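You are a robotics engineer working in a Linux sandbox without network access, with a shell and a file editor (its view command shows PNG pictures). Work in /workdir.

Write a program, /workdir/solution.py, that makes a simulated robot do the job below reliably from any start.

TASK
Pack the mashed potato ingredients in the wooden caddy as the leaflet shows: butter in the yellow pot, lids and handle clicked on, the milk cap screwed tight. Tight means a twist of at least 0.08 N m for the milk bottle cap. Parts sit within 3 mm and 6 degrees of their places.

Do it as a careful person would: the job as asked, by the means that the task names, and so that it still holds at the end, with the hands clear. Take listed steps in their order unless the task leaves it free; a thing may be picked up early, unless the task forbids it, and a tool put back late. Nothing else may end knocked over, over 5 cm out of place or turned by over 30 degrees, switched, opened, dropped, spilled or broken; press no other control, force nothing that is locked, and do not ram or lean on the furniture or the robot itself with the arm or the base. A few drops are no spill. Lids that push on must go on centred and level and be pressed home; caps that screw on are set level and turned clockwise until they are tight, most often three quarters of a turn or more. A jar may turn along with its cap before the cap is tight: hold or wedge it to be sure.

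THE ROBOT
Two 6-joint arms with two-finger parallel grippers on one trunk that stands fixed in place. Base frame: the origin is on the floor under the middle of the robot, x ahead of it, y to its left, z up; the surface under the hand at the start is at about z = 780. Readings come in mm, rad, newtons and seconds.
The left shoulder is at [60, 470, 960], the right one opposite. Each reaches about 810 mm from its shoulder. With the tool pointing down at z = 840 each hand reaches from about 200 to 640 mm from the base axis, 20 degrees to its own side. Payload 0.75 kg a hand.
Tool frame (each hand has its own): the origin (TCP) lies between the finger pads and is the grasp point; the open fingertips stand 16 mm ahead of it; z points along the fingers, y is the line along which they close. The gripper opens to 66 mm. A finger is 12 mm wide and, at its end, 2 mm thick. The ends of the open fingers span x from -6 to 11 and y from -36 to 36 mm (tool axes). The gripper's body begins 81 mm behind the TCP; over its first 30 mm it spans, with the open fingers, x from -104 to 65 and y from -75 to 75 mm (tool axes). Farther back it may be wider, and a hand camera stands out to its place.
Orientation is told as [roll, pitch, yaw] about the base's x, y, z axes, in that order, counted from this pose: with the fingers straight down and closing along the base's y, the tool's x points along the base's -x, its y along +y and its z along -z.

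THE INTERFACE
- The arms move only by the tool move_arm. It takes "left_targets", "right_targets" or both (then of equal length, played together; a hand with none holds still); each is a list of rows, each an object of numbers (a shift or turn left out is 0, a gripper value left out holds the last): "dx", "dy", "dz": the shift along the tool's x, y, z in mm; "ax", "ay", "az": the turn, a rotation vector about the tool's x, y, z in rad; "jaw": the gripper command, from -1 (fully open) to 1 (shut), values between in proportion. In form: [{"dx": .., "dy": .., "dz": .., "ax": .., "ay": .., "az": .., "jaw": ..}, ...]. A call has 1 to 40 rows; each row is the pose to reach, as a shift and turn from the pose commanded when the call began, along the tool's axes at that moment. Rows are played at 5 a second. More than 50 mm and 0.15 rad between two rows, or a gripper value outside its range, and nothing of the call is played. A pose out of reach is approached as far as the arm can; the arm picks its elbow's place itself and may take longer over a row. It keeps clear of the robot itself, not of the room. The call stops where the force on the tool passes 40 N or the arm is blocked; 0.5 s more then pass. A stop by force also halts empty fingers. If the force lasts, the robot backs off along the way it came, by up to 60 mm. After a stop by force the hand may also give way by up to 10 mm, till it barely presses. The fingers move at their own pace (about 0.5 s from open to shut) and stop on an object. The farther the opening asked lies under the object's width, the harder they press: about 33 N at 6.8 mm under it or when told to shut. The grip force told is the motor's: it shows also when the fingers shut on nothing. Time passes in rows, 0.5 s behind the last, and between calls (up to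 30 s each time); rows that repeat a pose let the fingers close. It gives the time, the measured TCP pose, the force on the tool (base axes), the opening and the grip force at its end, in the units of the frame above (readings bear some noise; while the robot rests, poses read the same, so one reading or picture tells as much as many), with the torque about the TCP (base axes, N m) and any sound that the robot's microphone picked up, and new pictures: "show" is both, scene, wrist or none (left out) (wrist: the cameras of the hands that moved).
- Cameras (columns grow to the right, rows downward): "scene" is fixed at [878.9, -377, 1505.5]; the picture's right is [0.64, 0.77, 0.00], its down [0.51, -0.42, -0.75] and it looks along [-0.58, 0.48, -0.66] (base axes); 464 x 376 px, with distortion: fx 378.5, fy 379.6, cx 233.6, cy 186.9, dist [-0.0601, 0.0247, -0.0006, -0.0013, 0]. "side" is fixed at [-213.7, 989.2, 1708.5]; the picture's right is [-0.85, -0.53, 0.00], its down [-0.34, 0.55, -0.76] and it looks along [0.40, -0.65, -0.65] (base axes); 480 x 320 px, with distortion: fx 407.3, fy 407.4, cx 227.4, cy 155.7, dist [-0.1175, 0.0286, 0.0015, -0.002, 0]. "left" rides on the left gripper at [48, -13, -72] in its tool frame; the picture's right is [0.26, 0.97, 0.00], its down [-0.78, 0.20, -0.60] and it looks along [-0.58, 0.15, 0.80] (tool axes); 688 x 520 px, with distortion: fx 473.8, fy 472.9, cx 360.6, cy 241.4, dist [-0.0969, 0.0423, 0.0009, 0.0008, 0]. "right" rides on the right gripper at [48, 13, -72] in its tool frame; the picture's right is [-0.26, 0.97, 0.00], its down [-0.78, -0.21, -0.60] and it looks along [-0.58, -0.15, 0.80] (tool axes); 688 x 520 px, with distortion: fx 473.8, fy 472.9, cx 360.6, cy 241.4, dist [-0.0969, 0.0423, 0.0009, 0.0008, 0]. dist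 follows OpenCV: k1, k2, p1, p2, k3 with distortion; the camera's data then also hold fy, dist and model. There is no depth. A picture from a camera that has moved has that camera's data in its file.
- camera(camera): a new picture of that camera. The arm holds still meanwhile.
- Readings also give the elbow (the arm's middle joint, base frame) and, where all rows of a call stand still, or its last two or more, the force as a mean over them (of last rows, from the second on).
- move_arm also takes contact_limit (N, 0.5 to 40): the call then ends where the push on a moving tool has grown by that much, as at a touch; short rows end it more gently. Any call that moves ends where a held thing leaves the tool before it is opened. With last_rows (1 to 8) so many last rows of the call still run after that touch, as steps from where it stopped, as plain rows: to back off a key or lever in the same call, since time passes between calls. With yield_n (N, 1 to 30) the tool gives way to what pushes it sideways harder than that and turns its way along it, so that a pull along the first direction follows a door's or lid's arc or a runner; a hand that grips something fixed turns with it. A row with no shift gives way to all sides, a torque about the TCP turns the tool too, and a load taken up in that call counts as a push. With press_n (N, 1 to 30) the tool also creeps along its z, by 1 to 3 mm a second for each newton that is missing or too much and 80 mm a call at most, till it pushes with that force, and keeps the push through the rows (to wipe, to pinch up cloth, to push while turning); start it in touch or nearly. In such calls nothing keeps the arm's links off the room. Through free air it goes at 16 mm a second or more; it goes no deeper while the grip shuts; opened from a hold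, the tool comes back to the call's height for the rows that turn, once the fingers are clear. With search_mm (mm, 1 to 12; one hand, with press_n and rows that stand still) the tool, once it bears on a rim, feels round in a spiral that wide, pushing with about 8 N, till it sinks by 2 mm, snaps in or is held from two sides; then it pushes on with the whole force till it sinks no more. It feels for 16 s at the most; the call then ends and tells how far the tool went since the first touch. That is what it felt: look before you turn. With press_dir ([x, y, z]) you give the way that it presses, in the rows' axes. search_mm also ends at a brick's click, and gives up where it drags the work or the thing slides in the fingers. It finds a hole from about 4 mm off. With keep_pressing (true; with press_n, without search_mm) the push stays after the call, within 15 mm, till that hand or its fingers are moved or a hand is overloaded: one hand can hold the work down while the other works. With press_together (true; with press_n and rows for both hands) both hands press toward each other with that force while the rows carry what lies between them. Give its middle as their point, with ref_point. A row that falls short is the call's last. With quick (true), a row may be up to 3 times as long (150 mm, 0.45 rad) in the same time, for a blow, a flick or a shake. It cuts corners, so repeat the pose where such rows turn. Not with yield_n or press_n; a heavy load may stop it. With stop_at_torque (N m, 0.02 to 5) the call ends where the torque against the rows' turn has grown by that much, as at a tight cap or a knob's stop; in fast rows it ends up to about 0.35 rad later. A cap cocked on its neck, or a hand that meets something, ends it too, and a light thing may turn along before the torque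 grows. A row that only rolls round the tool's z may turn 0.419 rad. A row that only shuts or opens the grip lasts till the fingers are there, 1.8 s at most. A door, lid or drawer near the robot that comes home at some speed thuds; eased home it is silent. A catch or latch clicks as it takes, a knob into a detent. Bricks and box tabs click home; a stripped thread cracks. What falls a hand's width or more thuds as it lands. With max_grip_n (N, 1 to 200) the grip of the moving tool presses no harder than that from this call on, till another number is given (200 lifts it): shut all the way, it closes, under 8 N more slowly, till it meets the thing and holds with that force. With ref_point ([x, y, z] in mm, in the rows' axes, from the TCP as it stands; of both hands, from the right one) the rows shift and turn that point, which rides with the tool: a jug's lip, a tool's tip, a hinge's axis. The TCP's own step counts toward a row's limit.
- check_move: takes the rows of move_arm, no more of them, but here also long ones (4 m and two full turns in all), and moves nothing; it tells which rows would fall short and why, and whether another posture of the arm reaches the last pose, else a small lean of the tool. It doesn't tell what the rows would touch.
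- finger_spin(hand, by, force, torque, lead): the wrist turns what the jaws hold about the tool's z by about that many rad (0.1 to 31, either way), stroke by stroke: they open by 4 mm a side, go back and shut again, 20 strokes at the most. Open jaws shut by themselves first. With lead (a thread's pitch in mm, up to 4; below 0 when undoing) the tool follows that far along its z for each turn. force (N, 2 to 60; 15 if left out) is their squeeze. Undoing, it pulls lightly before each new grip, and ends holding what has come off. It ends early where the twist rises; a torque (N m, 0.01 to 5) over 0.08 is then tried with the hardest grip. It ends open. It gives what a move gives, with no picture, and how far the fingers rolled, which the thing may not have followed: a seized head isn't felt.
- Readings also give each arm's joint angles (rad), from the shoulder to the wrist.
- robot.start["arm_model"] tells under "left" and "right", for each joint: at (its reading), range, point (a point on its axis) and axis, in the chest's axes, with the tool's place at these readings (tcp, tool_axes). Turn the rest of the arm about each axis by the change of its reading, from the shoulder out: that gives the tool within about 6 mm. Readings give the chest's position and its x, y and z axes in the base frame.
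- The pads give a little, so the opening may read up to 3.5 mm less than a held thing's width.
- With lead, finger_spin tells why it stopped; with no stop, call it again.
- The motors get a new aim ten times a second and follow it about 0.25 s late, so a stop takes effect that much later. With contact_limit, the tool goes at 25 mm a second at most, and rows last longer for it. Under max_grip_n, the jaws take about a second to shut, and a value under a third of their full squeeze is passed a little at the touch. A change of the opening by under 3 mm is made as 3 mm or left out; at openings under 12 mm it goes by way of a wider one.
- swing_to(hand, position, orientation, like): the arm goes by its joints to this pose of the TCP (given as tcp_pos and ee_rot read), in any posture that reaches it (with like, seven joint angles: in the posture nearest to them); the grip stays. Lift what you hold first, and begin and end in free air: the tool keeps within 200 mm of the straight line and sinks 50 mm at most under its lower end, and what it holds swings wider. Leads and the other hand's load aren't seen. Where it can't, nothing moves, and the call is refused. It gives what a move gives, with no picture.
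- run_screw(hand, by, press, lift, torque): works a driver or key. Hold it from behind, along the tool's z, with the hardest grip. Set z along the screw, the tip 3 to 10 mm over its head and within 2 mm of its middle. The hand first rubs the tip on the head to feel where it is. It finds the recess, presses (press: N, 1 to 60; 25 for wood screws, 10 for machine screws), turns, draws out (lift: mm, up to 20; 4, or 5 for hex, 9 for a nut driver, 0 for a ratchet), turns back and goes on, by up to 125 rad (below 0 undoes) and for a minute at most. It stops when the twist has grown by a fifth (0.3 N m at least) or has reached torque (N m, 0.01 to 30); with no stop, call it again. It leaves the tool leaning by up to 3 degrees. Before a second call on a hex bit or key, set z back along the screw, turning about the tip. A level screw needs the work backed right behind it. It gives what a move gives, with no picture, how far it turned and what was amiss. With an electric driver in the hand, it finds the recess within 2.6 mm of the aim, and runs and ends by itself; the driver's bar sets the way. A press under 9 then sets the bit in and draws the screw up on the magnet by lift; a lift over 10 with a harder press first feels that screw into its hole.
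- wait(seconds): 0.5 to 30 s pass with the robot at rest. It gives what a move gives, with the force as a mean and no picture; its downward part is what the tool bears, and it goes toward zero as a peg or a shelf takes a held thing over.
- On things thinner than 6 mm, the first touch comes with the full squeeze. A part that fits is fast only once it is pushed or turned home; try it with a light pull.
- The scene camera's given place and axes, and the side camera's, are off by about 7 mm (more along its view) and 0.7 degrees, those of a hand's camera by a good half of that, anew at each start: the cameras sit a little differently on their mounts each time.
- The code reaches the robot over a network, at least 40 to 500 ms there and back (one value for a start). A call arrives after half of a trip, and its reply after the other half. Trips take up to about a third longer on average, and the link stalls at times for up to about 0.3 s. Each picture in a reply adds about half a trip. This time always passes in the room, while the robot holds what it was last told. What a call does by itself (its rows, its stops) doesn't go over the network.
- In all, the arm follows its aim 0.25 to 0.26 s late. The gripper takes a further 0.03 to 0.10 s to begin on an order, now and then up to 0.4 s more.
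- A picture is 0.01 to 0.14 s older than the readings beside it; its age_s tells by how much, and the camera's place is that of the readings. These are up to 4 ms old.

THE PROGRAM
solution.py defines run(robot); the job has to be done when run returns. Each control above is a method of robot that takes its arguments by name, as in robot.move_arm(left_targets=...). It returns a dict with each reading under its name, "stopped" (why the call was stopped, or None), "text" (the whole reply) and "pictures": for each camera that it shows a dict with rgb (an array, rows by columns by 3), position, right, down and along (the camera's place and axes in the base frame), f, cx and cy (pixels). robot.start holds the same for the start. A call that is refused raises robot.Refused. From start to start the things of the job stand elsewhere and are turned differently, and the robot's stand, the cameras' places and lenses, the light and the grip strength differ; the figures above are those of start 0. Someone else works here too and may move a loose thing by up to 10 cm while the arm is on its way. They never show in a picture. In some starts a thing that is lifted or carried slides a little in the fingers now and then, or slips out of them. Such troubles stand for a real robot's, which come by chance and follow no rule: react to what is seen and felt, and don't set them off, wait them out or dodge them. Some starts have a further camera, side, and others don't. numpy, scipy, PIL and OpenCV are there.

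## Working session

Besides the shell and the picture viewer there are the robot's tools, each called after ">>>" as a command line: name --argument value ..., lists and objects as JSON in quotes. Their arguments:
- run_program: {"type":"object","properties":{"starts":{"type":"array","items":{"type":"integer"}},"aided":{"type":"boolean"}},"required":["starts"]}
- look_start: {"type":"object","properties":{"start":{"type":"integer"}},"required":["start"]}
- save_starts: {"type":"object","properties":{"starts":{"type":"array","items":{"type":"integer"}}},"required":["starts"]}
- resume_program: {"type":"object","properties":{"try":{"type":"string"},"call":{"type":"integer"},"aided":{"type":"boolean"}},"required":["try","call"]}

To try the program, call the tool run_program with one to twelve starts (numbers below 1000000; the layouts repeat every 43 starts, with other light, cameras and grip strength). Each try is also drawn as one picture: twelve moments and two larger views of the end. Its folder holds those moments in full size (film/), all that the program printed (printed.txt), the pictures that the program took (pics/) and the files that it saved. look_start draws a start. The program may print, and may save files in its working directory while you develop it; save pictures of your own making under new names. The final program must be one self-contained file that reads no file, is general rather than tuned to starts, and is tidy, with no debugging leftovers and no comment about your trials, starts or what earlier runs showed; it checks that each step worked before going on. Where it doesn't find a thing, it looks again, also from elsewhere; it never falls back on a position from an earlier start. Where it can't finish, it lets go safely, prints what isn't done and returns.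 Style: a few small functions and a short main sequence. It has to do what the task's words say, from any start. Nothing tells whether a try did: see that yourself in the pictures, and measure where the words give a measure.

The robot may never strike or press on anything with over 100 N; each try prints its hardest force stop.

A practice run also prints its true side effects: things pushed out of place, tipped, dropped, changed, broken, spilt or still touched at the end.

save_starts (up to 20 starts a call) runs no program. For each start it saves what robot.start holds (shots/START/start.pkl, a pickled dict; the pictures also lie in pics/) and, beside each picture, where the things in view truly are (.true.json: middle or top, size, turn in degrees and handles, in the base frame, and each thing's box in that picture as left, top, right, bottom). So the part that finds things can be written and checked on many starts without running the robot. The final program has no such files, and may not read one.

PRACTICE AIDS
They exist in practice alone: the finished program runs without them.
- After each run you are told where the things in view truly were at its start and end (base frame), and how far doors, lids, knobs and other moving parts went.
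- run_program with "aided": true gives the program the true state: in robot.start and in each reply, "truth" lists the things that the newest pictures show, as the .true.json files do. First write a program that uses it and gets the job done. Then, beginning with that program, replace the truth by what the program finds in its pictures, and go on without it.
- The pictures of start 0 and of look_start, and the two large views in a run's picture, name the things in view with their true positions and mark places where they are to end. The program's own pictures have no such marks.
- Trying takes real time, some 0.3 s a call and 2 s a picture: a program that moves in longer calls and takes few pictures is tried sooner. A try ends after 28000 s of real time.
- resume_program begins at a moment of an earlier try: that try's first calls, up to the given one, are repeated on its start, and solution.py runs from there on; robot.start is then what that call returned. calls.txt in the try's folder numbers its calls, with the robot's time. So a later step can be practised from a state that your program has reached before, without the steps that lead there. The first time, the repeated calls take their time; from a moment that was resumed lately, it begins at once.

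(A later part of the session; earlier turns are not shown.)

```bash
cd /workdir && cat src/b_model.py src/c_view.py
```

```text
# ---------------------------------------------------------------- the kit and the gripper

BOARD_X, BOARD_Y, TABLE = (-115.2, 175.2), (-420, 420), -12
WALL_TOP, FLOOR, SOCKET_Y, POST_X = 32.8, 6, 125.4, 145
DIVIDER_XS, DIVIDER_Y = (142.5, 97.5, 52.5), -280
OPEN, PAD, TIP = 66.0, np.array([3.6, 0, 10]), np.array([3.6, 0, 16])


def caddy_shape():
    outer, inner = ((-79.2, 79.2), (-116.3, 116.3)), ((-71.3, 71.3), (-108.4, 108.4))
    shape = Shape(lines=frame(*outer, WALL_TOP, 5) + frame(*inner, WALL_TOP, 6) + frame(*outer, 0.4, 7))
    shape.lines += [line(c, c + WALL_TOP * Z, 5) for c in corners(*outer, [0])]
    shape.lines += [circle(15.9, 15, 20, pose([-36.5, y, 0])) for y in (-57, -91.3)]
    shape += block(*outer, (0, FLOOR))
    for side in (1, -1):
        shape += block((side * inner[0][1], side * outer[0][1]), outer[1], (0, WALL_TOP))
        shape += block(outer[0], (side * inner[1][1], side * outer[1][1]), (0, WALL_TOP))
        shape += turned([(9.6, 0), (9.6, 33.2)], [(9.6, 33.2)], pose([0, side * SOCKET_Y, 0]))
    return shape


def board_shape():
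    shape = block(BOARD_X, BOARD_Y, (TABLE, -1.9)) + Shape(lines=frame(BOARD_X, BOARD_Y, -1.9, 8))
    for side in (1, -1):
        shape += turned([(10.9, 0), (10.9, 27)], [(10.9, 27), (10.9, 0.3)], pose([POST_X, side * SOCKET_Y, 0]))
    return shape


def room_shape():
    """What else the hands must keep clear of: the tops, the dividers' holders and the things behind the board."""
    shape = block(BOARD_X, BOARD_Y, (TABLE, 0)) + block((-900, 900), (-900, 900), (-200, TABLE))
    for x, y in product(DIVIDER_XS, (-55, 55)):
        shape += block((x - 10, x + 10), (DIVIDER_Y + y - 8, DIVIDER_Y + y + 8), (0, 13))
    shape += prism([(190, TABLE), (350, 250), (500, 250), (500, TABLE)], (10, 450))
    return shape + block((235, 600), (-430, 10), (TABLE, 150)) + block((205, 600), (-750, -425), (TABLE, 120))


@lru_cache(maxsize=None)
def finger_shape(gap):
    """Both fingers in the tool's frame."""
    blade = [[8.5, 0, 15.9], [-1.2, 0, 15.9], [8.5, 2.2, 15.9], [-1.2, 2.2, 15.9], [-23.4, 6.1, -45],
             [17, 19.4, -25], [17, 4, -25], [-30, 8, -64], [21, 35, -64], [-30, 35, -64]]
    knuckle = [[x, y, z] for y in (4, 24) for x, z in ((16, -33), (22, -40), (25, -50), (24, -80), (-30, -80))]
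    shape = Shape()
    for side in (1, -1):
        own = [(np.array(points) + gap / 2 * Y) * [1, side, 1] for points in (blade, knuckle)]
        outline = [line(own[0][a], own[0][b], 2) for a, b in ((1, 4), (2, 5), (0, 1))]
        shape += Shape([Solid(points) for points in own], outline)
    return shape


@lru_cache(maxsize=None)
def finger_dots(gap):
    return finger_shape(gap).dots(6)


PALM = (block((-35, 35), (-80, 80), (-116, -77)) + block((42, 74), (-28, 28), (-96, -61))
        + prism([(-119, -116), (-106, -88), (-35, -106), (-35, -140), (-66, -148)], (-29, 29))
        + block((-40, 40), (-40, 40), (-225, -116)))
FOREARM = block((-45, 45), (-45, 45), (-330, 0))
PALM_DOTS, FOREARM_DOTS = PALM.dots(13), FOREARM.dots(30)
CADDY, BOARD, ROOM = caddy_shape(), board_shape(), room_shape()
SCENE = CADDY + BOARD
POT_WALL = sum((block((21.6, 25), (-6.7, 6.7), (0, 55.8)).moved(T) for T in spins(np.eye(4), np.pi / 6)), Shape())


class Part:
    """A loose thing. Its frame has the origin in the middle of its foot; pose is None while it is not found."""

    squeeze, seat, spin_steps, depth, opening = 200, None, (np.pi / 12, np.pi / 12), 38, 7
    leans = [(0, np.eye(4))]  # how the closing fingers may turn it, with a cost for each
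    swing = np.zeros((6, 6))  # how it may turn in the fingers beyond what all parts do
    strays = [pose(by) for by in corners((-12, 0, 12), (-12, 0, 12), [0])]  # where to look if it is not quite in its place

    def __init__(self, name, kind, shape, side, place, hold):
        self.name, self.kind, self.shape, self.side, self.place = name, kind, shape, side, place
        self.hold, self.width = hold
        self.pose, self.packed, self.missed, self.dots = None, False, [], shape.dots(6)
        self.height = self.dots[:, 2].max()

    @property
    def goal(self):
        return self.seat.pose @ self.place

    @property
    def body(self):
        return self.shape, self.pose

    def rest_doubt(self, T, sideways):
        """How far the resting part's pose may lie from a guess."""
        if T[2, 2] > 0.995:
            return spread(sideways, sideways, 0.6, 0.006, 0.006, 0.3)
        return spread(sideways, sideways, sideways, 0.1, 0.1, 0.01)

    def seated(self, T):
        """Whether the part at T would rest on or in its seat."""
        miss = (T - self.goal)[:3, 3]
        return np.hypot(*miss[:2]) < 20 and miss[2] < 8

    def lose(self, place):
        """Notes that the part is no longer at the place where it was last known to be."""
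        self.missed.append(place[:3, 3])
        self.pose, self.packed = None, False

    def grips(self):
        """Pairs of a cost and a pose of the tool in the part's frame."""
        return [(0, grip_pose(self.hold * Z, 0, tilt)) for tilt in TILTS]


class Round(Part):
    """A turned part; paint gives colours by stretches of its profile, as (radius, height, radius, height, colour)."""

    def __init__(self, name, kind, colour, side, place, seat=None, squeeze=200):
        profile, rims, paint, hold = ROUND_KINDS[kind]
        self.depth = {"lid": 10, "cap": 12, "top": 8}.get(kind, 38)
        super().__init__(name, kind, turned(profile, rims), side, pose(place), (hold, 2 * profile[0][0]))
        self.profile, self.rims, self.seat, self.squeeze = profile, rims, seat, squeeze
        self.paint = [(*stretch[:4], stretch[4] or colour) for stretch in paint]


class Cube(Round):
    """The butter: sought like a round part, fitted and gripped by its faces."""

    spin_steps, opening = (np.pi / 2, np.pi / 12), 3
    leans = [(3 * abs(spin), pose(axes=turn(spin * Z))) for spin in (0, 0.2, -0.2, 0.4, -0.4)]

    def __init__(self, name, seat):
        super().__init__(name, "cube", "butter", 1, (0, 0, 16), seat, squeeze=4)
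        self.shape, self.width = box((-12.2, 12.2), (-12.2, 12.2), (0.3, 24.7)), 25


class Divider(Part):
    """A slotted plate that runs along its own x; it starts in its holder."""

    spin_steps = np.pi, np.pi
    leans = [(16 * lean, pose(8 * Z, turn(-lean * X)) @ pose(-8 * Z)) for lean in (0, 0.06, 0.11, 0.15, 0.19)]
    strays = [pose([x, y, 0], turn(yaw * Z)) for x, y, yaw in corners((-7, 7), (-12, 0, 12), (-0.1, 0, 0.1))]

    def __init__(self, name, half, slots, start_x, place):
        ends = [-half] + [slot + side * 3.25 for slot in slots for side in (-1, 1)] + [half]
        bridge, shape = (0.2, 19) if slots[0] else (19, 37.8), Shape()
        for k, xs in enumerate(zip(ends, ends[1:])):
            shape += box(xs, (-2.5, 2.5), bridge if k % 2 else (0.2, 37.8), 4)
        super().__init__(name, "divider", shape, -1, place, (29, 5))
        self.half, self.slots, self.depth = half, slots, 26 if slots[0] else 38
        self.pose = pose([start_x, DIVIDER_Y, 0], turn(np.pi / 2 * Z))

    def rest_doubt(self, T, sideways):
        return spread(sideways, sideways, 1, 0.01, 0.005, 0.02)

    def grips(self):
        spots = [x for x in range(-80, 81, 10) if abs(x) < self.half - 15 and min(abs(x - np.array(self.slots))) > 12]
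        return [((x / 60) ** 2, grip_pose([x, 0, self.hold], 0, tilt)) for x in spots for tilt in TILTS]


class Handle(Part):
    """The bow of steel tube; it runs along its own x and starts in its posts."""

    spin_steps, swing = (np.pi, np.pi), in_outer_frame(pose(140 * Z), spread(0, 0, 0, 0.03, 0, 0))
    strays = [pose(axes=turn(lean * X)) for lean in (-0.06, 0.06)]

    def __init__(self):
        bend = [(SOCKET_Y - 22 + 22 * np.cos(angle), 0, 118 + 22 * np.sin(angle)) for angle in np.linspace(0, np.pi / 2, 4)]
        bow = np.array([(SOCKET_Y, 0, 2), *bend, (50, 0, 140)])
        shape = rod((-47, 0, 140), (47, 0, 140), 9.4, True)
        for side, (a, b) in product((1, -1), zip(bow, bow[1:])):
            shape += rod(a * [side, 1, 1], b * [side, 1, 1], 3.8, False)
        across = turn(np.pi / 2 * Z)
        super().__init__("handle", "handle", shape, -1, pose([0, 0, 8], across), (140, 19.4))
        self.pose, self.depth, self.half = pose([POST_X, 0, 0], across), 23, SOCKET_Y

    def rest_doubt(self, T, sideways):
        return spread(sideways, sideways / 2, 1, 0.03, 0.01, 0.01)

    def grips(self):
        return [(0, grip_pose(self.hold * Z, roll, tilt) @ pose(5 * Z)) for tilt in TILTS[::2] for roll in TILTS[::2]]


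TILTS = np.radians(np.arange(-70, 71, 5))
ROUND_KINDS = {
    "pot": ([(25, 0), (25, 54), (23.5, 55.8)], [(24.8, 0.5), (25, 28.1), (25, 44.6), (25.1, 54.1), (21.6, 55.8)],
            [(25, 3, 25, 25, "white"), (25, 31, 25, 42, None), (25, 33, 25, 40, None), (25, 47, 25, 53, "white")], 44),
    "lid": ([(27.9, 0), (27.9, 11.2)], [(27.9, 0), (27.8, 11.2)], [(28, 3, 28, 9, None), (24, 12, 8, 12, None)], 8),
    "cube": ([(14, 0), (14, 25)], [(14, 0), (14, 25)], [(13, 5, 13, 20, None), (9, 25, 3, 25, None)], 25),
    "bottle": ([(24.2, 0), (24.2, 60), (21.6, 67.5), (19, 72), (12.8, 76), (12.8, 91)],
               [(24.2, 2.1), (24.2, 32.7), (24.2, 55.4), (12.7, 91)],
               [(24, 6, 24, 28, "white"), (24, 36, 24, 52, None), (23, 62, 16, 74, "white"), (9, 91, 3, 91, "white")], 50),
    "cap": ([(17.4, 0), (17.4, 13.7)], [(17, 0), (17.4, 13.7)], [(17, 3, 17, 11, None), (14, 14, 4, 14, None)], 9),
    "shaker": ([(14, 0), (14, 56.3), (11.6, 56.3), (11.6, 61), (9.8, 63.2)], [(14, 1.1), (14, 56.3), (9.7, 63.2)],
               [(14, 5, 14, 25, None), (14, 30, 14, 52, None), (8, 63, 3, 63, None)], 45),
    "top": ([(14.3, 0), (14.3, 11), (12.2, 13.2)], [(14.3, 0.5), (14.3, 11), (11.8, 13.2)], [(11, 13, 4, 13, None)], 8),
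}


def grip_pose(point, roll, tilt):
    """The tool's pose with its pads on a point, closing along y; a tilt above zero lowers the camera's side."""
    return pose(point, turn(roll * X) @ turn(-tilt * Y) @ DOWN) @ pose(-PAD)


def kit():
    """The caddy, then the parts in the order of the leaflet."""
    caddy = Part("caddy", "caddy", CADDY, 0, None, (0, 0))
    caddy.pose, caddy.packed = np.eye(4), True
    dividers = [Divider("long divider", 108, [-37, 37], DIVIDER_XS[0], pose([0, 0, FLOOR], turn(np.pi / 2 * Z))),
                Divider("left short divider", 71, [0], DIVIDER_XS[2], pose([0, 37, FLOOR])),
                Divider("right short divider", 71, [0], DIVIDER_XS[1], pose([0, -37, FLOOR]))]
    cells = {"yellow": (37, 0), "green": (-37, 0), "blue": (37, 74), "purple": (-37, 74)}
    pots = {colour: Round(colour + " pot", "pot", colour, 1, (*cell, FLOOR), squeeze=13) for colour, cell in cells.items()}
    lids = [Round(colour + " lid", "lid", colour, 1, (0, 0, 48), pot) for colour, pot in pots.items()]
    bottle = Round("milk bottle", "bottle", "red", -1, (37, -74, FLOOR), squeeze=13)
    shakers = [Round("salt", "shaker", "white", -1, (-36.7, -57, FLOOR)),
               Round("pepper", "shaker", "dark", -1, (-36.7, -91.2, FLOOR))]
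    tops = [Round(shaker.name + " top", "top", "steel", -1, (0, 0, 56.3), shaker) for shaker in shakers]
    parts = [*dividers, *pots.values(), Cube("butter", pots["yellow"]), *lids, bottle,
             Round("milk cap", "cap", "red", -1, (0, 0, 80), bottle), *shakers, *tops, Handle()]
    for part in parts:
        part.seat = part.seat or caddy
    return [caddy, *parts]


# ---------------------------------------------------------------- pictures

WOOD = np.array([0.16, -0.33, 5.1])
COLOURS = {  # log(red / green), log(blue / green) and log(green), less those of the board: middle and spread
    "green": ((-0.72, -0.36, -0.3), (0.22, 0.16, 0.8)), "blue": ((-0.66, 0.74, -0.5), (0.2, 0.2, 0.8)),
    "purple": ((0.2, 0.86, -0.8), (0.13, 0.2, 0.8)), "yellow": ((0.05, -1.15, 0), (0.12, 0.42, 0.8)),
    "red": ((0.88, 0.02, -1), (0.22, 0.16, 0.8)), "white": ((-0.12, 0.25, 0.15), (0.08, 0.14, 0.5)),
    "dark": ((-0.1, 0.25, -1.1), (0.1, 0.14, 0.4)), "butter": ((-0.1, -0.13, 0.3), (0.055, 0.13, 0.3)),
    "steel": ((-0.14, 0.3, -0.4), (0.09, 0.14, 0.8)),
}


class View:
    """One picture of a hand's camera, with the camera's pose and the fingers that stand in front of it."""

    def __init__(self, picture, mount, gap):
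        self.rgb = picture["rgb"]
        self.size = np.array(self.rgb.shape[1::-1])
        self.focal = np.array([picture["f"], picture.get("fy", picture["f"])])
        self.centre = np.array([picture["cx"], picture["cy"]])
        self.lens = np.array(picture.get("dist", np.zeros(5)))
        self.pose, self.mount, self.gap = np.eye(4), mount, gap
        self.fingers = finger_shape(gap)
        self.covers, self.wood, self.mask, self.maps = [], WOOD, 1, {}
        logs = np.log(cv2.GaussianBlur(self.rgb.astype(np.float32), (0, 0), 0.7) + 30)
        grey = logs.mean(2, keepdims=True)
        self.layers = np.dstack([0.6 * grey, 2 * (logs - grey)])
        logs = np.log(cv2.pyrDown(self.rgb.astype(np.float32)) + 8)
        self.tints = np.dstack([logs[..., ::2] - logs[..., 1:2], logs[..., 1]])

    def pixels(self, points):
        """Where points in the camera's frame fall in the picture."""
        x = points[..., :2] / np.maximum(points[..., 2:], 1e-3)
        r2 = np.minimum((x * x).sum(-1, keepdims=True), 4)
        k1, k2, p1, p2 = self.lens[:4]
        skew = 2 * (x[..., :1] * p2 + x[..., 1:] * p1)
        return (x * (1 + k1 * r2 + k2 * r2 * r2 + skew) + r2 * [p2, p1]) * self.focal + self.centre

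    def frames(self, points):
        uv = self.pixels(points)
        return (points[..., 2] > 15) & ((uv > 4) & (uv < self.size - 5)).all(-1)

    def sees(self, points, bodies):
        """Which points lie in the picture, hidden neither by the fingers nor by the (shape, pose) pairs."""
        seen = self.frames(apply(inverse(self.pose), points))
        for shape, T, grown in [(self.fingers, self.pose @ inverse(self.mount), 0.7)] + [(*b, -0.4) for b in bodies]:
            back = inverse(T)
            seen[seen] = ~shape.hides(apply(back, self.pose[:3, 3]), apply(back, points[seen]), grown)
        return seen

    def shown(self, shape, T, bodies):
        """The edge samples of a shape that are to be seen."""
        edges = shape.edges(apply(inverse(T), self.pose[:3, 3]))
        return edges[self.sees(apply(T, edges[:, :3]), [(shape, T), *bodies])]

    def cells(self, points):
        """Rows and columns, in the maps of half size, of points in the camera's frame."""
        uv = np.clip(self.pixels(points) / 2 + 0.5, 0, self.size / 2 - 1).astype(int)
        return uv[..., 1], uv[..., 0]

    def sample(self, layer, points):
        return layer[self.cells(points)] * self.frames(points)

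    def clear(self, bodies=()):
        """A map of half size: 0 where the fingers or the (shape, pose) pairs are, else 1."""
        mask = np.ones(self.tints.shape[:2], np.uint8)
        for shape, T in [(self.fingers, self.pose @ inverse(self.mount)), *bodies]:
            for solid in shape.solids:
                points = apply(inverse(self.pose) @ T, solid.dots(15) if shape is self.fingers else solid.corners)
                points = points[points[:, 2] > np.maximum(np.hypot(*points[:, :2].T) / 2, 5)]
                if len(points) > 2:
                    cv2.fillConvexPoly(mask, cv2.convexHull((self.pixels(points) / 2).astype(np.int32)), 0)
        return cv2.erode(mask, np.ones((3, 3), np.uint8))

    @cached_property
    def edge_maps(self):
        """Maps of half size that tell, for eight directions, whether an edge that runs that way is near."""
        dx, dy = (cv2.Sobel(self.layers, -1, k, 1 - k, scale=0.25) for k in (1, 0))
        whole, maps = np.linalg.norm(np.dstack([dx, dy]), axis=2), []
        for angle in np.arange(8) * np.pi / 8:
            slope = np.linalg.norm(dy * np.float32(np.cos(angle)) - dx * np.float32(np.sin(angle)), axis=2)
            strong = np.clip(slope / 0.06 - 0.25, 0, 1) * (slope > 0.9 * whole)
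            maps.append(cv2.pyrDown(cv2.dilate(cv2.blur(strong, (2, 2)), np.ones((5, 5), np.uint8))))
        return np.array(maps)

    def evidence(self, colour, points, tangents):
        """How much the picture has of a colour, or of an "edge" along the tangents, at points; and which it shows."""
        cells = self.cells(points)
        seen = self.frames(points) * self.mask[cells]
        if colour == "edge":
            along = tangents[..., :2] * points[..., 2:] - points[..., :2] * tangents[..., 2:]
            ways = np.round(np.arctan2(along[..., 1], along[..., 0]) * 8 / np.pi).astype(int) % 8
            return self.edge_maps[(ways, *cells)], seen
        if colour not in self.maps:
            middle, width = COLOURS[colour]
            self.maps[colour] = np.exp(-0.5 * (((self.tints - self.wood - middle) / width) ** 2).sum(2))
        return self.maps[colour][cells], seen

    def balance(self, bodies):
        """Takes the board's colour as the measure for all others, if enough of it shows."""
        spots = corners(range(-105, 170, 15), [y for y in range(-410, 411, 15) if abs(y) > 140], [0])
        spots = spots[self.sees(spots, bodies)]
        tints = self.tints[self.cells(apply(inverse(self.pose), spots))]
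        tints = tints[(np.abs(tints - WOOD) < (0.2, 0.22, 0.7)).all(1)]
        if len(tints) > 40:
            self.wood = np.median(tints, axis=0)

    def outline(self, T, edges):
        """Pixels and normals of edge samples whose frame is T, seen from the camera."""
        points = apply(T, edges[:, :3])
        uv = self.pixels(points)
        along = unit(self.pixels(points + 0.1 * edges[:, 3:] @ T[:3, :3].T) - uv)
        return uv, along[:, ::-1] * [1, -1]

    def steps(self, uv, normals, reach):
        """The five strongest steps of colour along each normal: their offsets and strengths."""
        offsets = np.arange(-reach - 2, reach + 3)
        profile = 0
        for aside in range(-2, 3):
            at = (uv[:, None] + offsets[:, None] * normals[:, None] + aside * normals[:, None, ::-1] * [1, -1])
            profile += cv2.remap(self.layers, at.astype(np.float32), None, cv2.INTER_LINEAR,
                                 borderMode=cv2.BORDER_REPLICATE) / 5
        slope = np.linalg.norm(profile[:, 2:] - profile[:, :-2], axis=2)
        a, b, c = slope[:, :-2], slope[:, 1:-1], slope[:, 2:]
        peaks = np.where((b >= a) & (b > c), b, 0)
        exact = offsets[2:-2] + np.clip(0.5 * (a - c) / np.minimum(a - 2 * b + c, -1e-6), -0.5, 0.5)
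        best = np.argsort(-peaks, axis=1)[:, :5]
        return np.take_along_axis(exact, best, 1), np.take_along_axis(peaks, best, 1)


class Match:
    """The edges of a shape that one view shows, with the steps of colour near them."""

    def __init__(self, view, shape, T, bodies, width, hidden=True):
        edges = view.shown(shape, T, bodies) if hidden else np.vstack(shape.lines)
        edges = edges[view.frames(apply(inverse(view.pose) @ T, edges[:, :3]))]
        self.view, self.points = view, edges[:, :3]
        if len(edges):
            self.uv, self.normals = view.outline(inverse(view.pose) @ T, edges)
            self.offsets, self.strengths = view.steps(self.uv, self.normals, int(2 + 1.8 * width))

    def misses(self, T):
        """The Jacobian for a twist in the shape's frame, and the ways (pixels) to the steps with their weights."""
        own = inverse(self.view.pose) @ T
        points = apply(own, self.points)
        uv = self.view.pixels(points)
        gradient = np.stack([((self.view.pixels(points + 0.01 * axis) - uv) * self.normals).sum(1) * 100
                             for axis in own[:3, :3].T], axis=1)
        misses = self.offsets - ((uv - self.uv) * self.normals).sum(1, keepdims=True)
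        return np.c_[gradient, np.cross(self.points, gradient)], misses, np.minimum(self.strengths / 0.1, 1) ** 2


def descend(J, misses, weights, twists, middle, prior, width):
    """One step of a robust fit from each twist: the new twists, the old ones' merits and what the edges tell."""
    misses = misses - (twists @ J.T)[..., None]
    merits = weights * np.exp(-0.5 * (misses / width) ** 2)
    misses, merits = np.take_along_axis(misses, merits.argmax(2)[..., None], 2)[..., 0], merits.max(2)
    weighted = J.T * (merits / (width ** 2 + 2 * misses ** 2))[:, None]
    pull = weighted @ misses[..., None] + prior @ (middle - twists)[..., None]
    return twists + np.linalg.solve(weighted @ J + prior, pull)[..., 0], merits.mean(1), weighted @ J


class Fit:
    """The pose near a guess at which a shape's edges best lie on those of the views; widths are in pixels."""

    def __init__(self, shape, guess, doubt, views, bodies=(), widths=(4, 2, 1), start=None, hidden=True, tries=0):
        self.pose, prior = guess if start is None else start, np.linalg.inv(doubt)
        self.count, self.quality, self.knowledge = 0, 0.0, np.zeros((6, 6))
        for k, width in enumerate(widths):
            matches = [Match(view, shape, self.pose, list(bodies) + view.covers, width, hidden) for view in views]
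            matches = [match for match in matches if len(match.points)]
            if not matches:
                break
            rows = list(map(np.concatenate, zip(*(match.misses(self.pose) for match in matches))))
            twists, narrowing = np.zeros((1, 6)), [width] * 4
            if tries and k == 0:
                twists = np.random.default_rng(0).multivariate_normal(twists[0], doubt, tries)
                narrowing = np.geomspace(max(width / 3, 2), widths[-1], 8)
            for near in narrowing:
                twists, merits, told = descend(*rows, twists, to_twist(inverse(self.pose) @ guess), prior, near)
            best = np.argmax(merits - 0.003 * ((twists @ prior) * twists).sum(1))
            self.pose = self.pose @ from_twist(twists[best])
            self.count, self.quality, self.knowledge = len(rows[0]), merits[best], told[best]
        self.doubt = np.linalg.inv(self.knowledge + prior)


class Search(Fit):
    """A fit from many starts, up to nearly twice that many mm off the guess."""

    def __init__(self, shape, guess, doubt, views, bodies, reach=6):
        scale = views[0].focal[0] / np.linalg.norm((guess - views[0].pose)[:3, 3])
        widths = np.maximum(scale * np.array([reach, 1.5, 0.9, 0.55]), 1)
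        super().__init__(shape, guess, doubt, views, bodies, widths, tries=3 * reach ** 2)
        self.found = self.quality > 0.5 and self.count > 15
        self.merit = self.quality * self.found
```

```bash
cd /workdir && cat s2.py; python3 s2.py 041_start52 94 108 122 138
```

```text
"""s2.py RUN call [call..]: overlays for the views taken at (or just after) these calls; or RUN name:label"""
from dv import *
import sys
d=rundir(sys.argv[1]); out,_=pickle.load(open(d+'/views.pkl','rb')); L=loadlog.load(d); K={p.name:p for p in kit()}
def view(o):
    p=L[o['call']][2]['pictures'][o['hand']]; p['rgb']=loadlog.rgb(p); v=View(p,o['mount'],o['gap']); v.pose=o['pose']; return v
sel=[]
for a in sys.argv[2:]:
    if a.lstrip('-').isdigit(): sel.append(out[int(a)] if int(a)<0 else [o for o in out if o['call']>=int(a)][0])
    else: sel+=[o for o in out if any(n==a for n,T in o['items'])]
ims=[]; sc=2 if len(sel)==1 else 1
for o in sel[:9]:
    items=[(K[n].shape,T,(255,0,255) if n!='caddy' else (0,255,0)) for n,T in o['items']]
    ims.append(draw(view(o),items,sc,r=9 if sc==2 else 12)[::-1,::-1].copy())
mont(ims,'v/a.png',min(len(ims),2 if len(ims)<5 else 3),1 if len(ims)<5 else .67,[o['call'] for o in sel])
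print(len(sel))
4
```

View /workdir/v/a.png

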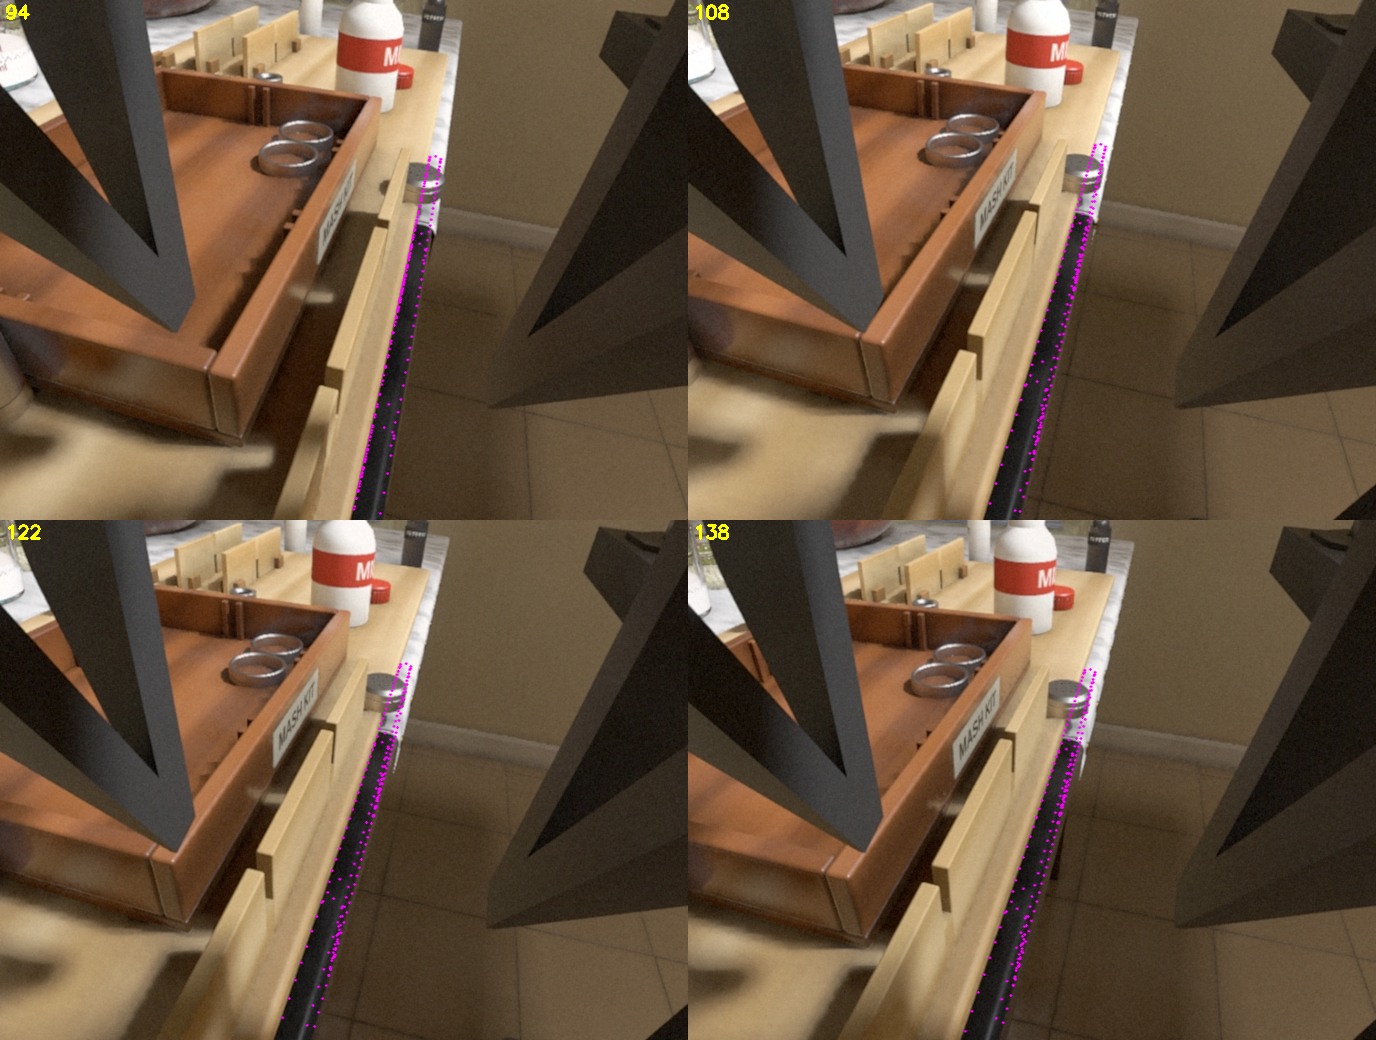

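```bash
cd /workdir && cat devlog.py off.py; cat src/e_find.py src/g_survey.py
```

```text
import pickle, time, resource, numpy as np
import builtins
def print(*a, **k):
    with open('dev.txt', 'a') as f: builtins.print(*a, **k, file=f)
    if str(a[0]).startswith(('Given', 'The caddy', 'wall')): builtins.print(*a, **k)
class Logged:
    def __init__(s,robot):
        s._r=robot; s.Refused=robot.Refused; s.start=robot.start; s._f=open('log.pkl','wb'); s._put("start",{},robot.start); s.n=0; s.n0=0; s.waited=0; s.t0=time.time(); s.limit=globals().get("WALL",3600); s.start0=robot.start
    def _put(s,name,kw,o):
        d={k:v for k,v in o.items() if k!='pictures'}
        d['pictures']={c:{**{k:v for k,v in p.items() if k!='rgb'},'sig':p['rgb'][::40,::40].copy()} for c,p in o.get('pictures',{}).items()}
        pickle.dump((name,kw,d),s._f); s._f.flush()
    def note(s,**kw):
        pickle.dump(('note',kw,{}),s._f); s._f.flush()
    def __getattr__(s,name):
        f=getattr(s._r,name)
        def call(**kw):
            t=time.time(); o=f(**kw); o['wall']=time.time()-t; s.waited+=o['wall']; s.n+=1; s._put(name,kw,o)
            if time.time()-s.t0>s.limit: raise KeyboardInterrupt('wall limit')
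            return o
        return call


class Light:
    def __init__(s, v):
        for k in ('pose', 'mount', 'gap', 'quality', 'items'):
            if hasattr(v, k): setattr(s, k, getattr(v, k))


def dev_start(robot):
    np.set_printoptions(suppress=True, precision=2, linewidth=200)
    robot = Logged(robot); snap = Arm.snap; robot.views = []
    def keep(arm):
        if robot.views:
            for k, (w, d) in enumerate(robot.views[:-3]):
                if isinstance(w, View): robot.views[k] = (Light(w), d)
        v = snap(arm); robot.views.append((v, dict(hand=arm.hand, q=arm.joints, call=robot.n, tag=getattr(robot, 'tag', None) if 'tag' in robot.__dict__ else None, tool=arm.tool, held=arm.held and arm.held.name, grasp=arm.grasp))); return v
    Arm.snap = keep
    return robot


def dev_end(robot, bench):
    print('wall %.0f waited %.0f cpu %.0f MB %.0f calls %d' % (time.time() - robot.t0, robot.waited, time.process_time(), resource.getrusage(0).ru_maxrss / 1e3, robot.n))
    out = [dict(d, pose=v.pose, mount=v.mount, gap=v.gap, quality=getattr(v, "quality", None), items=getattr(v, "items", [])) for v, d in robot.views]
    pickle.dump((out, [(a.base, a.errors, a.mount, a.sightings) for a in bench.arms]), open('views.pkl', 'wb'))


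def save(robot, bench, label):
    P = bench.parts
    bench.extra = bench.caddy.pose, [p.packed for p in P], 0
    state = dict(start={k: v for k, v in robot.start0.items()}, parts=[p.pose for p in P], extra=getattr(bench, 'extra', None),
                 arms=[{k: (P.index(v) if k == 'held' and v else v) for k, v in vars(a).items() if k not in ('robot', 'reply', 'other', 'view')} for a in bench.arms])
    pickle.dump(state, open('ck_%s_%d.pkl' % (label.replace(' ', '_'), robot.n + robot.n0), 'wb'))


def restore(robot, run, call):
    import glob
    state = pickle.load(open(glob.glob('/workdir/runs/%s*/ck_*_%d.pkl' % (run, call))[0], 'rb'))
    now, robot.start = robot.start, state['start']
    robot.start0, robot.n0 = state['start'], call
    bench = Bench(robot)
    for p, T in zip(bench.parts, state['parts']): p.pose = T
    for a, d in zip(bench.arms, state['arms']):
        d.pop('play', 0); d.pop('heard', 0); vars(a).update(d); a.held = None if d['held'] is None else bench.parts[d['held']]
        if a.hand + '_tcp_pos' in now: a.read(now)
    if state['extra']:
        bench.caddy.pose, packed, _ = state['extra']
        for p, k in zip(bench.parts, packed): p.packed = k
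    if abs(np.linalg.svd(bench.caddy.pose[:3, :3])[1] - 1).max() > 1e-9:
        bench.caddy.pose = levelled(bench.caddy.pose, 0)
        for p in bench.parts:
            if p.packed: p.pose = p.goal
    for a in bench.arms: a.view.mount = a.mount
    return bench


def truth_of(reply, origin):
    return {t['name']: (np.array(t['centre']) - origin, t['tilt'], t['yaw']) for t in reply.get('truth', [])}


def state(arm, goal, label=''):
    r = arm.reply; h = arm.hand
    print('   %-8s' % label, np.round(to_twist(inverse(goal) @ arm.tool @ arm.grasp) * [1, 1, 1, 57, 57, 57], 1), 'F', np.round(r[h + '_force']), 'gap %.1f' % arm.gap, ' '.join(l for l in r['text'].split('\n') if not l.startswith(('left', 'right', 'time', 'chest', 'truth')))[:200])


def log_moves(robot):
    play = Arm.play; robot.moves = []
    def logged(arm, path, *a, **k):
        start, lag = arm.joints, arm.lag
        ok = play(arm, path, *a, **k)
        robot.moves.append((arm.hand, start, lag, np.array(path), arm.joints, k, arm.held and arm.held.name, arm.reply['time']))
        pickle.dump(robot.moves, open('moves.pkl', 'wb'))
        return ok
    Arm.play = logged


def true_of(arm, name, origin):
    return [(np.array(t['centre']) - origin, t['tilt'], t['yaw']) for t in arm.reply.get('truth', []) if t['name'] == name]


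DEG = np.array([1, 1, 1, 57.3, 57.3, 57.3])


def fmt(v):
    return '[' + ' '.join('%.1f' % x for x in v) + ']'


def note(view, label, part, fit, guess=None):
    guess = part.pose if guess is None else guess
    if label: print('    %s %s q%.2f n%d' % (label, part.name, fit.quality, fit.count), fmt(to_twist(inverse(pose(guess[:3, 3])) @ fit.pose @ inverse(pose(axes=guess[:3, :3]))) * DEG))
    view.items = getattr(view, 'items', []) + [(part.name, fit.pose)]


def extra(arm):
    r = arm.reply
    return ' | '.join(l for l in r['text'].split('\n') if not l.startswith(('left_', 'right_', 'left joints', 'right joints', 'time', 'chest', 'truth')))[:250]


def tell(label, twist, arm):
    print('   ', label, fmt(np.array(twist) * DEG), 'F', fmt(arm.reply[arm.hand + '_force']), 'gap %.1f' % arm.gap, extra(arm))


def at(label, arm, goal):
    T = arm.tool @ arm.grasp
    tell(label, to_twist(inverse(pose(goal[:3, 3])) @ T @ inverse(pose(axes=levelled(T, 0)[:3, :3]))), arm)


TRUE_NAMES = {'yellow pot': 'butter pot', 'green pot': 'celery leaves pot', 'blue pot': 'cream cheese pot', 'purple pot': 'garlic pot', 'butter': 'butter cube', 'milk bottle': 'small milk bottle', 'milk cap': 'milk bottle cap', 'salt': 'salt shaker', 'pepper': 'pepper shaker'}


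def truth(bench, part):
    T = bench.arms[0].reply.get('truth', [])
    L = [t for t in T if t['name'] == 'long divider']
    name = TRUE_NAMES.get(part.name, part.name.replace(' lid', ' pot lid'))
    for t in T:
        if t['name'] == name and L:
            a = np.radians((L[0]['yaw'] + 180) % 180 - 90)
            c = turn(-a * Z) @ (np.array(t['centre']) - L[0]['centre'])
            print('    TRUE', part.name, fmt([c[0], c[1], t['foot_top_z'][0] - 792, t['foot_top_z'][1] - 792]), 'tilt', t['tilt'])


def yaws(arm):
    r = arm.call([{}], show='scene')
    T = {t['name']: t for t in r.get('truth', [])}
    print('     ', *['%s %s z%s yaw %s tilt %s;' % (n[-6:], T[n]['centre'][:2], T[n]['foot_top_z'][0] - 792, T[n]['yaw'], T[n]['tilt']) for n in ('small milk bottle', 'milk bottle cap') if n in T])
"""offline bench at a given call of a run (parts from the last checkpoint before it)"""
from dv import *
import re
def bench_at(r,call):
    d=rundir(r); L=loadlog.load(d,False)
    f=max((f for f in glob.glob(d+'/ck_*') if int(re.findall(r'(\d+)\.pkl',f)[0])<=call),key=lambda f:int(re.findall(r'(\d+)\.pkl',f)[0]))
    st=pickle.load(open(f,'rb'))
    class R: start=st['start']; Refused=Exception
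    b=Bench(R)
    for p,T in zip(b.parts,st['parts']): p.pose=T
    for a,dd in zip(b.arms,st['arms']):
        vars(a).update(dd); a.held=None; a.read(L[call][2]); a.view.mount=a.mount
    b.caddy.pose,packed,_=st['extra']
    for p,k in zip(b.parts,packed): p.packed=k
    b.views=pickle.load(open(d+'/views.pkl','rb'))[0]; b.L=L
    return b


# ---------------------------------------------------------------- finding the caddy

def climb(scores, start, doubt, rounds=7, tries=150, seed=0):
    """The pose near start that scores best, by sampling ever more narrowly from a Gaussian."""
    random, root = np.random.default_rng(seed), np.linalg.cholesky(doubt)
    middle, width = np.zeros(6), np.full(6, 1.3)
    for _ in range(rounds):
        draws = middle + width * random.normal(size=(tries, 6))
        costs = 0.002 * (draws ** 2).sum(1) - scores(start @ np.array([from_twist(root @ z) for z in draws]))
        elite = draws[np.argsort(costs)[:tries // 8]]
        middle, width = elite.mean(0), 0.7 * elite.std(0) + 0.3 * width
    return start @ from_twist(root @ middle)


def caddy_scores(view, poses):
    """How well each pose of the caddy puts red-brown inside its outline and pale wood around it."""
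    clear = view.clear()
    red = (np.clip(view.tints[..., 0], 0.2, 0.6) - 0.4) * 5 * clear
    pale = np.clip(-6 * view.tints[..., 1], 0, 1) * np.maximum(-red, 0) - np.maximum(red, 0)
    inner = np.vstack(frame((-76, 76), (-113, 113), WALL_TOP, 10) + frame((-45, 45), (-80, 80), WALL_TOP, 16))[:, :3]
    outer = np.vstack(frame((-86, 86), (-123, 123), 0, 10) + frame((-84, 84), (-121, 121), WALL_TOP, 10))[:, :3]
    body, scores = block((-81, 81), (-118, 118), (-1, WALL_TOP + 1)), []
    for T in inverse(view.pose) @ poses:
        around = outer[~body.hides(inverse(T)[:3, 3], outer)]
        scores.append(view.sample(red, apply(T, inner)).mean() + view.sample(pale, apply(T, around)).mean())
    return np.array(scores) / 2


def fit_mount(arm, views):
    """Finds how the camera sits on the hand from the fingers in its pictures."""
    for view in views:
        view.pose = arm.mount
    shape, doubt = finger_shape(views[0].gap), in_outer_frame(arm.mount, spread(2.5, 2.5, 5, 0.008, 0.008, 0.008))
    starts = [pose(arm.mount[:3, :3] @ c) for c in corners((-3, 0, 3), (-3, 0, 3), (0,))]
    fits = [Fit(shape, T, doubt, views, widths=(14, 8, 4, 2, 1, 1), hidden=False) for T in starts]
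    best = max(fits, key=lambda fit: fit.quality)
    arm.mount = inverse(best.pose) @ arm.mount
    for view in views:
        view.mount, view.pose = arm.mount, arm.tool @ arm.mount
    arm.mq = best.quality  # dev
    return best.quality > 0.4


def locate(arm, view, bodies, tries=1):
    """Corrects the view's pose by the edges of the caddy and board, and lets the arm learn from it."""
    doubt = arm.camera_doubt()
    fits = [Fit(SCENE, np.eye(4), doubt, [view], bodies, (3, 2, 1))]
    if np.trace(in_outer_frame(inverse(pose(view.pose[:3, 3] + 300 * view.pose[:3, 2])), doubt)[:3, :3]) > 12:
        for seed in range(tries):
            start = climb(partial(caddy_scores, view), np.eye(4), doubt, seed=seed)
            fits.append(Fit(SCENE, np.eye(4), doubt, [view], bodies, (10, 8, 6, 4, 3, 2, 1, 1), start))
    fit = max(fits, key=lambda fit: fit.quality)
    view.quality = fit.quality, fit.count, [round(f.quality, 2) for f in fits]  # dev
    if fit.quality < 0.56 or fit.count < 40:
        return False
    view.pose = inverse(fit.pose) @ view.pose
    arm.learn(view.pose, fit.knowledge)
    return True


def search_caddy(view, reach=1.0):
    """The caddy's rough pose in the frame of the view's pose; it is sought over that share of the table."""
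    spots = product(np.arange(-208 * reach, 209 * reach, 16), np.arange(-256 * reach, 257 * reach, 16), (-0.2, 0, 0.2))
    poses = np.array([pose([x, y, 0], turn(yaw * Z)) for x, y, yaw in spots])
    best = poses[caddy_scores(view, poses).argmax()]
    return climb(partial(caddy_scores, view), best, spread(8, 8, 3, 1e-4, 1e-4, 0.1), 4, 80)


def camera_pose(arm, target, distance, heading, dip):
    """The tool's pose at which the camera looks at target from that far, along a heading and so far below level."""
    along = turn(heading * Z) @ turn(dip * Y) @ X
    right = turn(heading * Z) @ Y
    camera = pose(target - distance * along, np.array([right, np.cross(along, right), along]).T)
    return camera @ pose(axes=turn(-0.13 * X)) @ inverse(arm.mount)


# ---------------------------------------------------------------- finding the parts

def marks(part):
    """Samples of a round part that faces the camera with its x: rows of point, normal and tangent, by colour."""
    found = {"edge": []}
    for r0, z0, r1, z1, colour in part.paint:
        angles = np.arange(0, 6, np.pi / 3) if z0 == z1 else np.linspace(-0.9, 0.9, 4)
        for (r, z), angle in product(((r0, z0), (r1, z1)), angles):
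            out = turn(angle * Z) @ X
            found.setdefault(colour, []).append([r * out + z * Z, unit((z1 - z0) * out + (r0 - r1) * Z), 0 * Z])
    for (r, z), angle in product(part.rims, np.arange(0, 6, np.pi / 6)):
        out, end = turn(angle * Z) @ X, float(z > part.height - 1) - float(z < 3)
        found["edge"].append([r * out + z * Z, out + end * Z, np.cross(Z, out)])
    radius, top = part.profile[1]
    for z, side in product(np.arange(6, top, 10), (1, -1)):
        found["edge"].append([[0, side * radius, z], X, Z])
    return {colour: np.array(rows, float) for colour, rows in found.items()}


def part_scores(part, views, poses):
    """How well the colours and edges in the views bear out each pose of a round part, from 0 to 1."""
    samples = marks(part)
    sums = {colour: np.zeros((2, len(poses))) for colour in samples}
    for view in views:
        own = (inverse(view.pose) @ poses).astype(np.float32)
        chosen = view.frames(own[:, :3, 3] + own[:, :3, 2] * part.height / 2)
        feet, axes = own[chosen, :3, 3], own[chosen, :3, 2]
        across = unit(np.cross(feet, axes))
        R = np.stack([np.cross(across, axes), across, axes], axis=1)
        for colour, rows in samples.items():
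            points, normals, tangents = (rows[:, k].astype(np.float32) @ R for k in range(3))
            points += feet[:, None]
            facing = (unit(points) * normals).sum(-1) < (0.25 * (colour == "edge") - 0.1)
            values, seen = view.evidence(colour, points, tangents)
            sums[colour][:, chosen] += (values * seen * facing).sum(1), (seen * facing).sum(1)
    means = [total / (count + 0.3 * len(samples[colour])) for colour, (total, count) in sums.items()]
    return np.sqrt(means[0] * np.prod(means[1:], axis=0) ** (1 / len(means[1:])))


def ground(points):
    """The height of what lies under the points."""
    x, y = points[..., 0], points[..., 1]
    on_board = (x > BOARD_X[0]) & (x < BOARD_X[1]) & (np.abs(y) < BOARD_Y[1])
    return np.where((np.abs(x) < 72) & (np.abs(y) < 109), FLOOR, np.where(on_board, 0, TABLE))


def rests(part, ys, lying):
    """Poses in which a round part can rest between two values of y: upright, astride the board's edge, or lying."""
    radius, found = part.profile[0][0], []

    def add(axes, feet):
        poses = np.tile(pose(axes=axes), (len(feet), 1, 1))
        poses[:, :3, 3] = feet
        found.append(poses[(feet[:, 1] > min(ys)) & (feet[:, 1] < max(ys))])

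    step = 7 if lying else 4
    spots = np.dstack(np.meshgrid(np.arange(-170, 200, step), np.arange(min(ys), max(ys), step), 0)).reshape(-1, 3)
    spots = spots + np.outer(ground(spots), Z)
    if lying:
        for heading in np.arange(0, 6.2, np.pi / 9):
            axes = turn(heading * Z) @ turn(np.pi / 2 * Y)
            add(axes, spots + radius * Z - axes[:, 2] * part.height / 2)
        return np.vstack(found)
    add(np.eye(3), spots)
    if part.seat.packed:
        add(np.eye(3), part.goal[:3, 3] + corners(range(-16, 17, 4), range(-16, 17, 4), [1.5]))
    for edge, over in product(frame(BOARD_X, BOARD_Y, 0, 4), np.arange(-0.1 * radius, radius, 3)):
        along = edge[0, 3:]
        axes = turn(np.arcsin(min(-TABLE / (radius + over), 0.7)) * along)
        add(axes, edge[:, :3] + over * axes @ np.cross(along, Z))
    return np.vstack(found)


def refit(part, guess, views, bodies, sideways):
    """The best fit of a part's edges near a guess."""
    widths = (6, 4, 2, 1) if sideways > 2 else (3, 2, 1)
    spins = np.arange(0, 1.5, 0.26) if isinstance(part, Cube) else [0]
    fits = [Fit(part.shape, guess @ pose(axes=turn(spin * Z)), part.rest_doubt(guess, sideways), views, bodies, widths)
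            for spin in spins]
    return max(fits, key=lambda fit: fit.quality)


def best_rest(part, views, bodies, ys, lying):
    """The score and pose of the best place for a part in the views."""
    poses = rests(part, ys, lying)
    scores = np.concatenate([part_scores(part, views, poses[k:k + 8000]) for k in range(0, len(poses), 8000)])
    middles, found = poses[:, :3, 3] + poses[:, :3, 2] * part.height / 2, []
    for _ in range(20):
        k = scores.argmax()
        if clearance(apply(poses[k], part.dots[part.dots[:, 2] > 1]), bodies) > -4:
            T = climb(partial(part_scores, part, views), poses[k], part.rest_doubt(poses[k], 2), 3, 64)
            fit = refit(part, T, views, bodies, 2)
            misses = sum(np.linalg.norm(place - fit.pose[:3, 3]) < 12 for place in part.missed)
            found.append((np.sqrt(part_scores(part, views, fit.pose[None])[0] * fit.quality) - 0.06 * misses, fit.pose))
        scores[(np.linalg.norm(middles - middles[k], axis=1) < 15) & (poses[:, :3, 2] @ poses[k, :3, 2] > 0.97)] = 0
        if len(found) == 4:
            break
    return max(found, key=first, default=(0, None))


# ---------------------------------------------------------------- surveying the table

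CLOSE_UPS = [((40, -40), 200, 0.9), ((20, 0), 200, 0.0), ((0, -20), 200, 1.7)]
SURVEY = [((0, 0), 340, 0.0), ((0, 20), 330, 1.5), ((0, 190), 370, 0.7), ((10, 320), 390, 1.5), ((-10, 440), 370, 1.3),
          ((-40, 420), 380, 0.0), ((-30, 230), 380, 0.0), ((60, 380), 370, 0.6)]
EASIEST_FIRST = ["lid", "pot", "cube", "bottle", "cap", "shaker", "top"]


def survey(bench, arm, stops):
    """Pictures of the arm's own side of the table; they calibrate the arm as long as nothing is packed."""
    park(bench, arm.other)
    arm.set_jaws(OPEN)
    views = []
    for (x, y), distance, heading in stops:
        aim(bench, arm, (x, arm.side * y, 0), distance, heading, 1.15 if distance > 250 else 0.95)
        views.append(look(arm))
        if not any(part.packed for part in bench.parts):
            locate(arm, views[-1], bench.things(bench.caddy))
        views[-1].balance([bench.caddy.body])
    return views


def seek(bench, part, views, ys, enough):
    """Takes the likeliest place for a part between two values of y as its pose, if it scores enough."""
    for view in views:
        view.mask = view.clear(bench.things(part, bench.caddy, part.seat.packed and part.seat))
    bodies = bench.things(part) + [(BOARD, np.eye(4))]
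    score, T = best_rest(part, views, bodies, ys, False)
    if score < 0.6 and part.height > 40:
        score, T = max((score, T), best_rest(part, views, bodies, ys, True), key=first)
    print('    seek', part.name, '%.2f' % score, T is not None and fmt([*T[:3, 3], np.degrees(np.arccos(T[2, 2]))]))  # dev
    part.pose = T if score > enough else None
    return score > enough


def find_parts(bench, arm):
    """Surveys one side of the table for the parts that belong there."""
    views = survey(bench, arm, SURVEY)
    lost = [part for part in bench.parts if part.pose is None and part.side == arm.side]
    for part in sorted(lost, key=lambda part: (EASIEST_FIRST.index(part.kind), part.name)):
        seek(bench, part, views, (-20 * arm.side, 540 * arm.side), 0.4)


def find_again(bench, part):
    """Looks for a part round the place where it was last known to be, then on both sides of the table."""
    if not isinstance(part, Round):
        raise Trouble(f"the {part.name} is lost")
    for x, y, _ in part.missed[-1:]:
        arm = bench.arms[int(y < 0)]
        views = survey(bench, arm, [((x, abs(y)), 340, heading) for heading in (0, 0.75, 1.5)])
        if seek(bench, part, views, (y - 140, y + 140), 0.52):
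            return
    for arm in bench.arms[::part.side]:
        if seek(bench, part, survey(bench, arm, SURVEY), (-120 * arm.side, 600 * arm.side), 0.42):
            return
    raise Trouble(f"the {part.name} is not to be seen")
```

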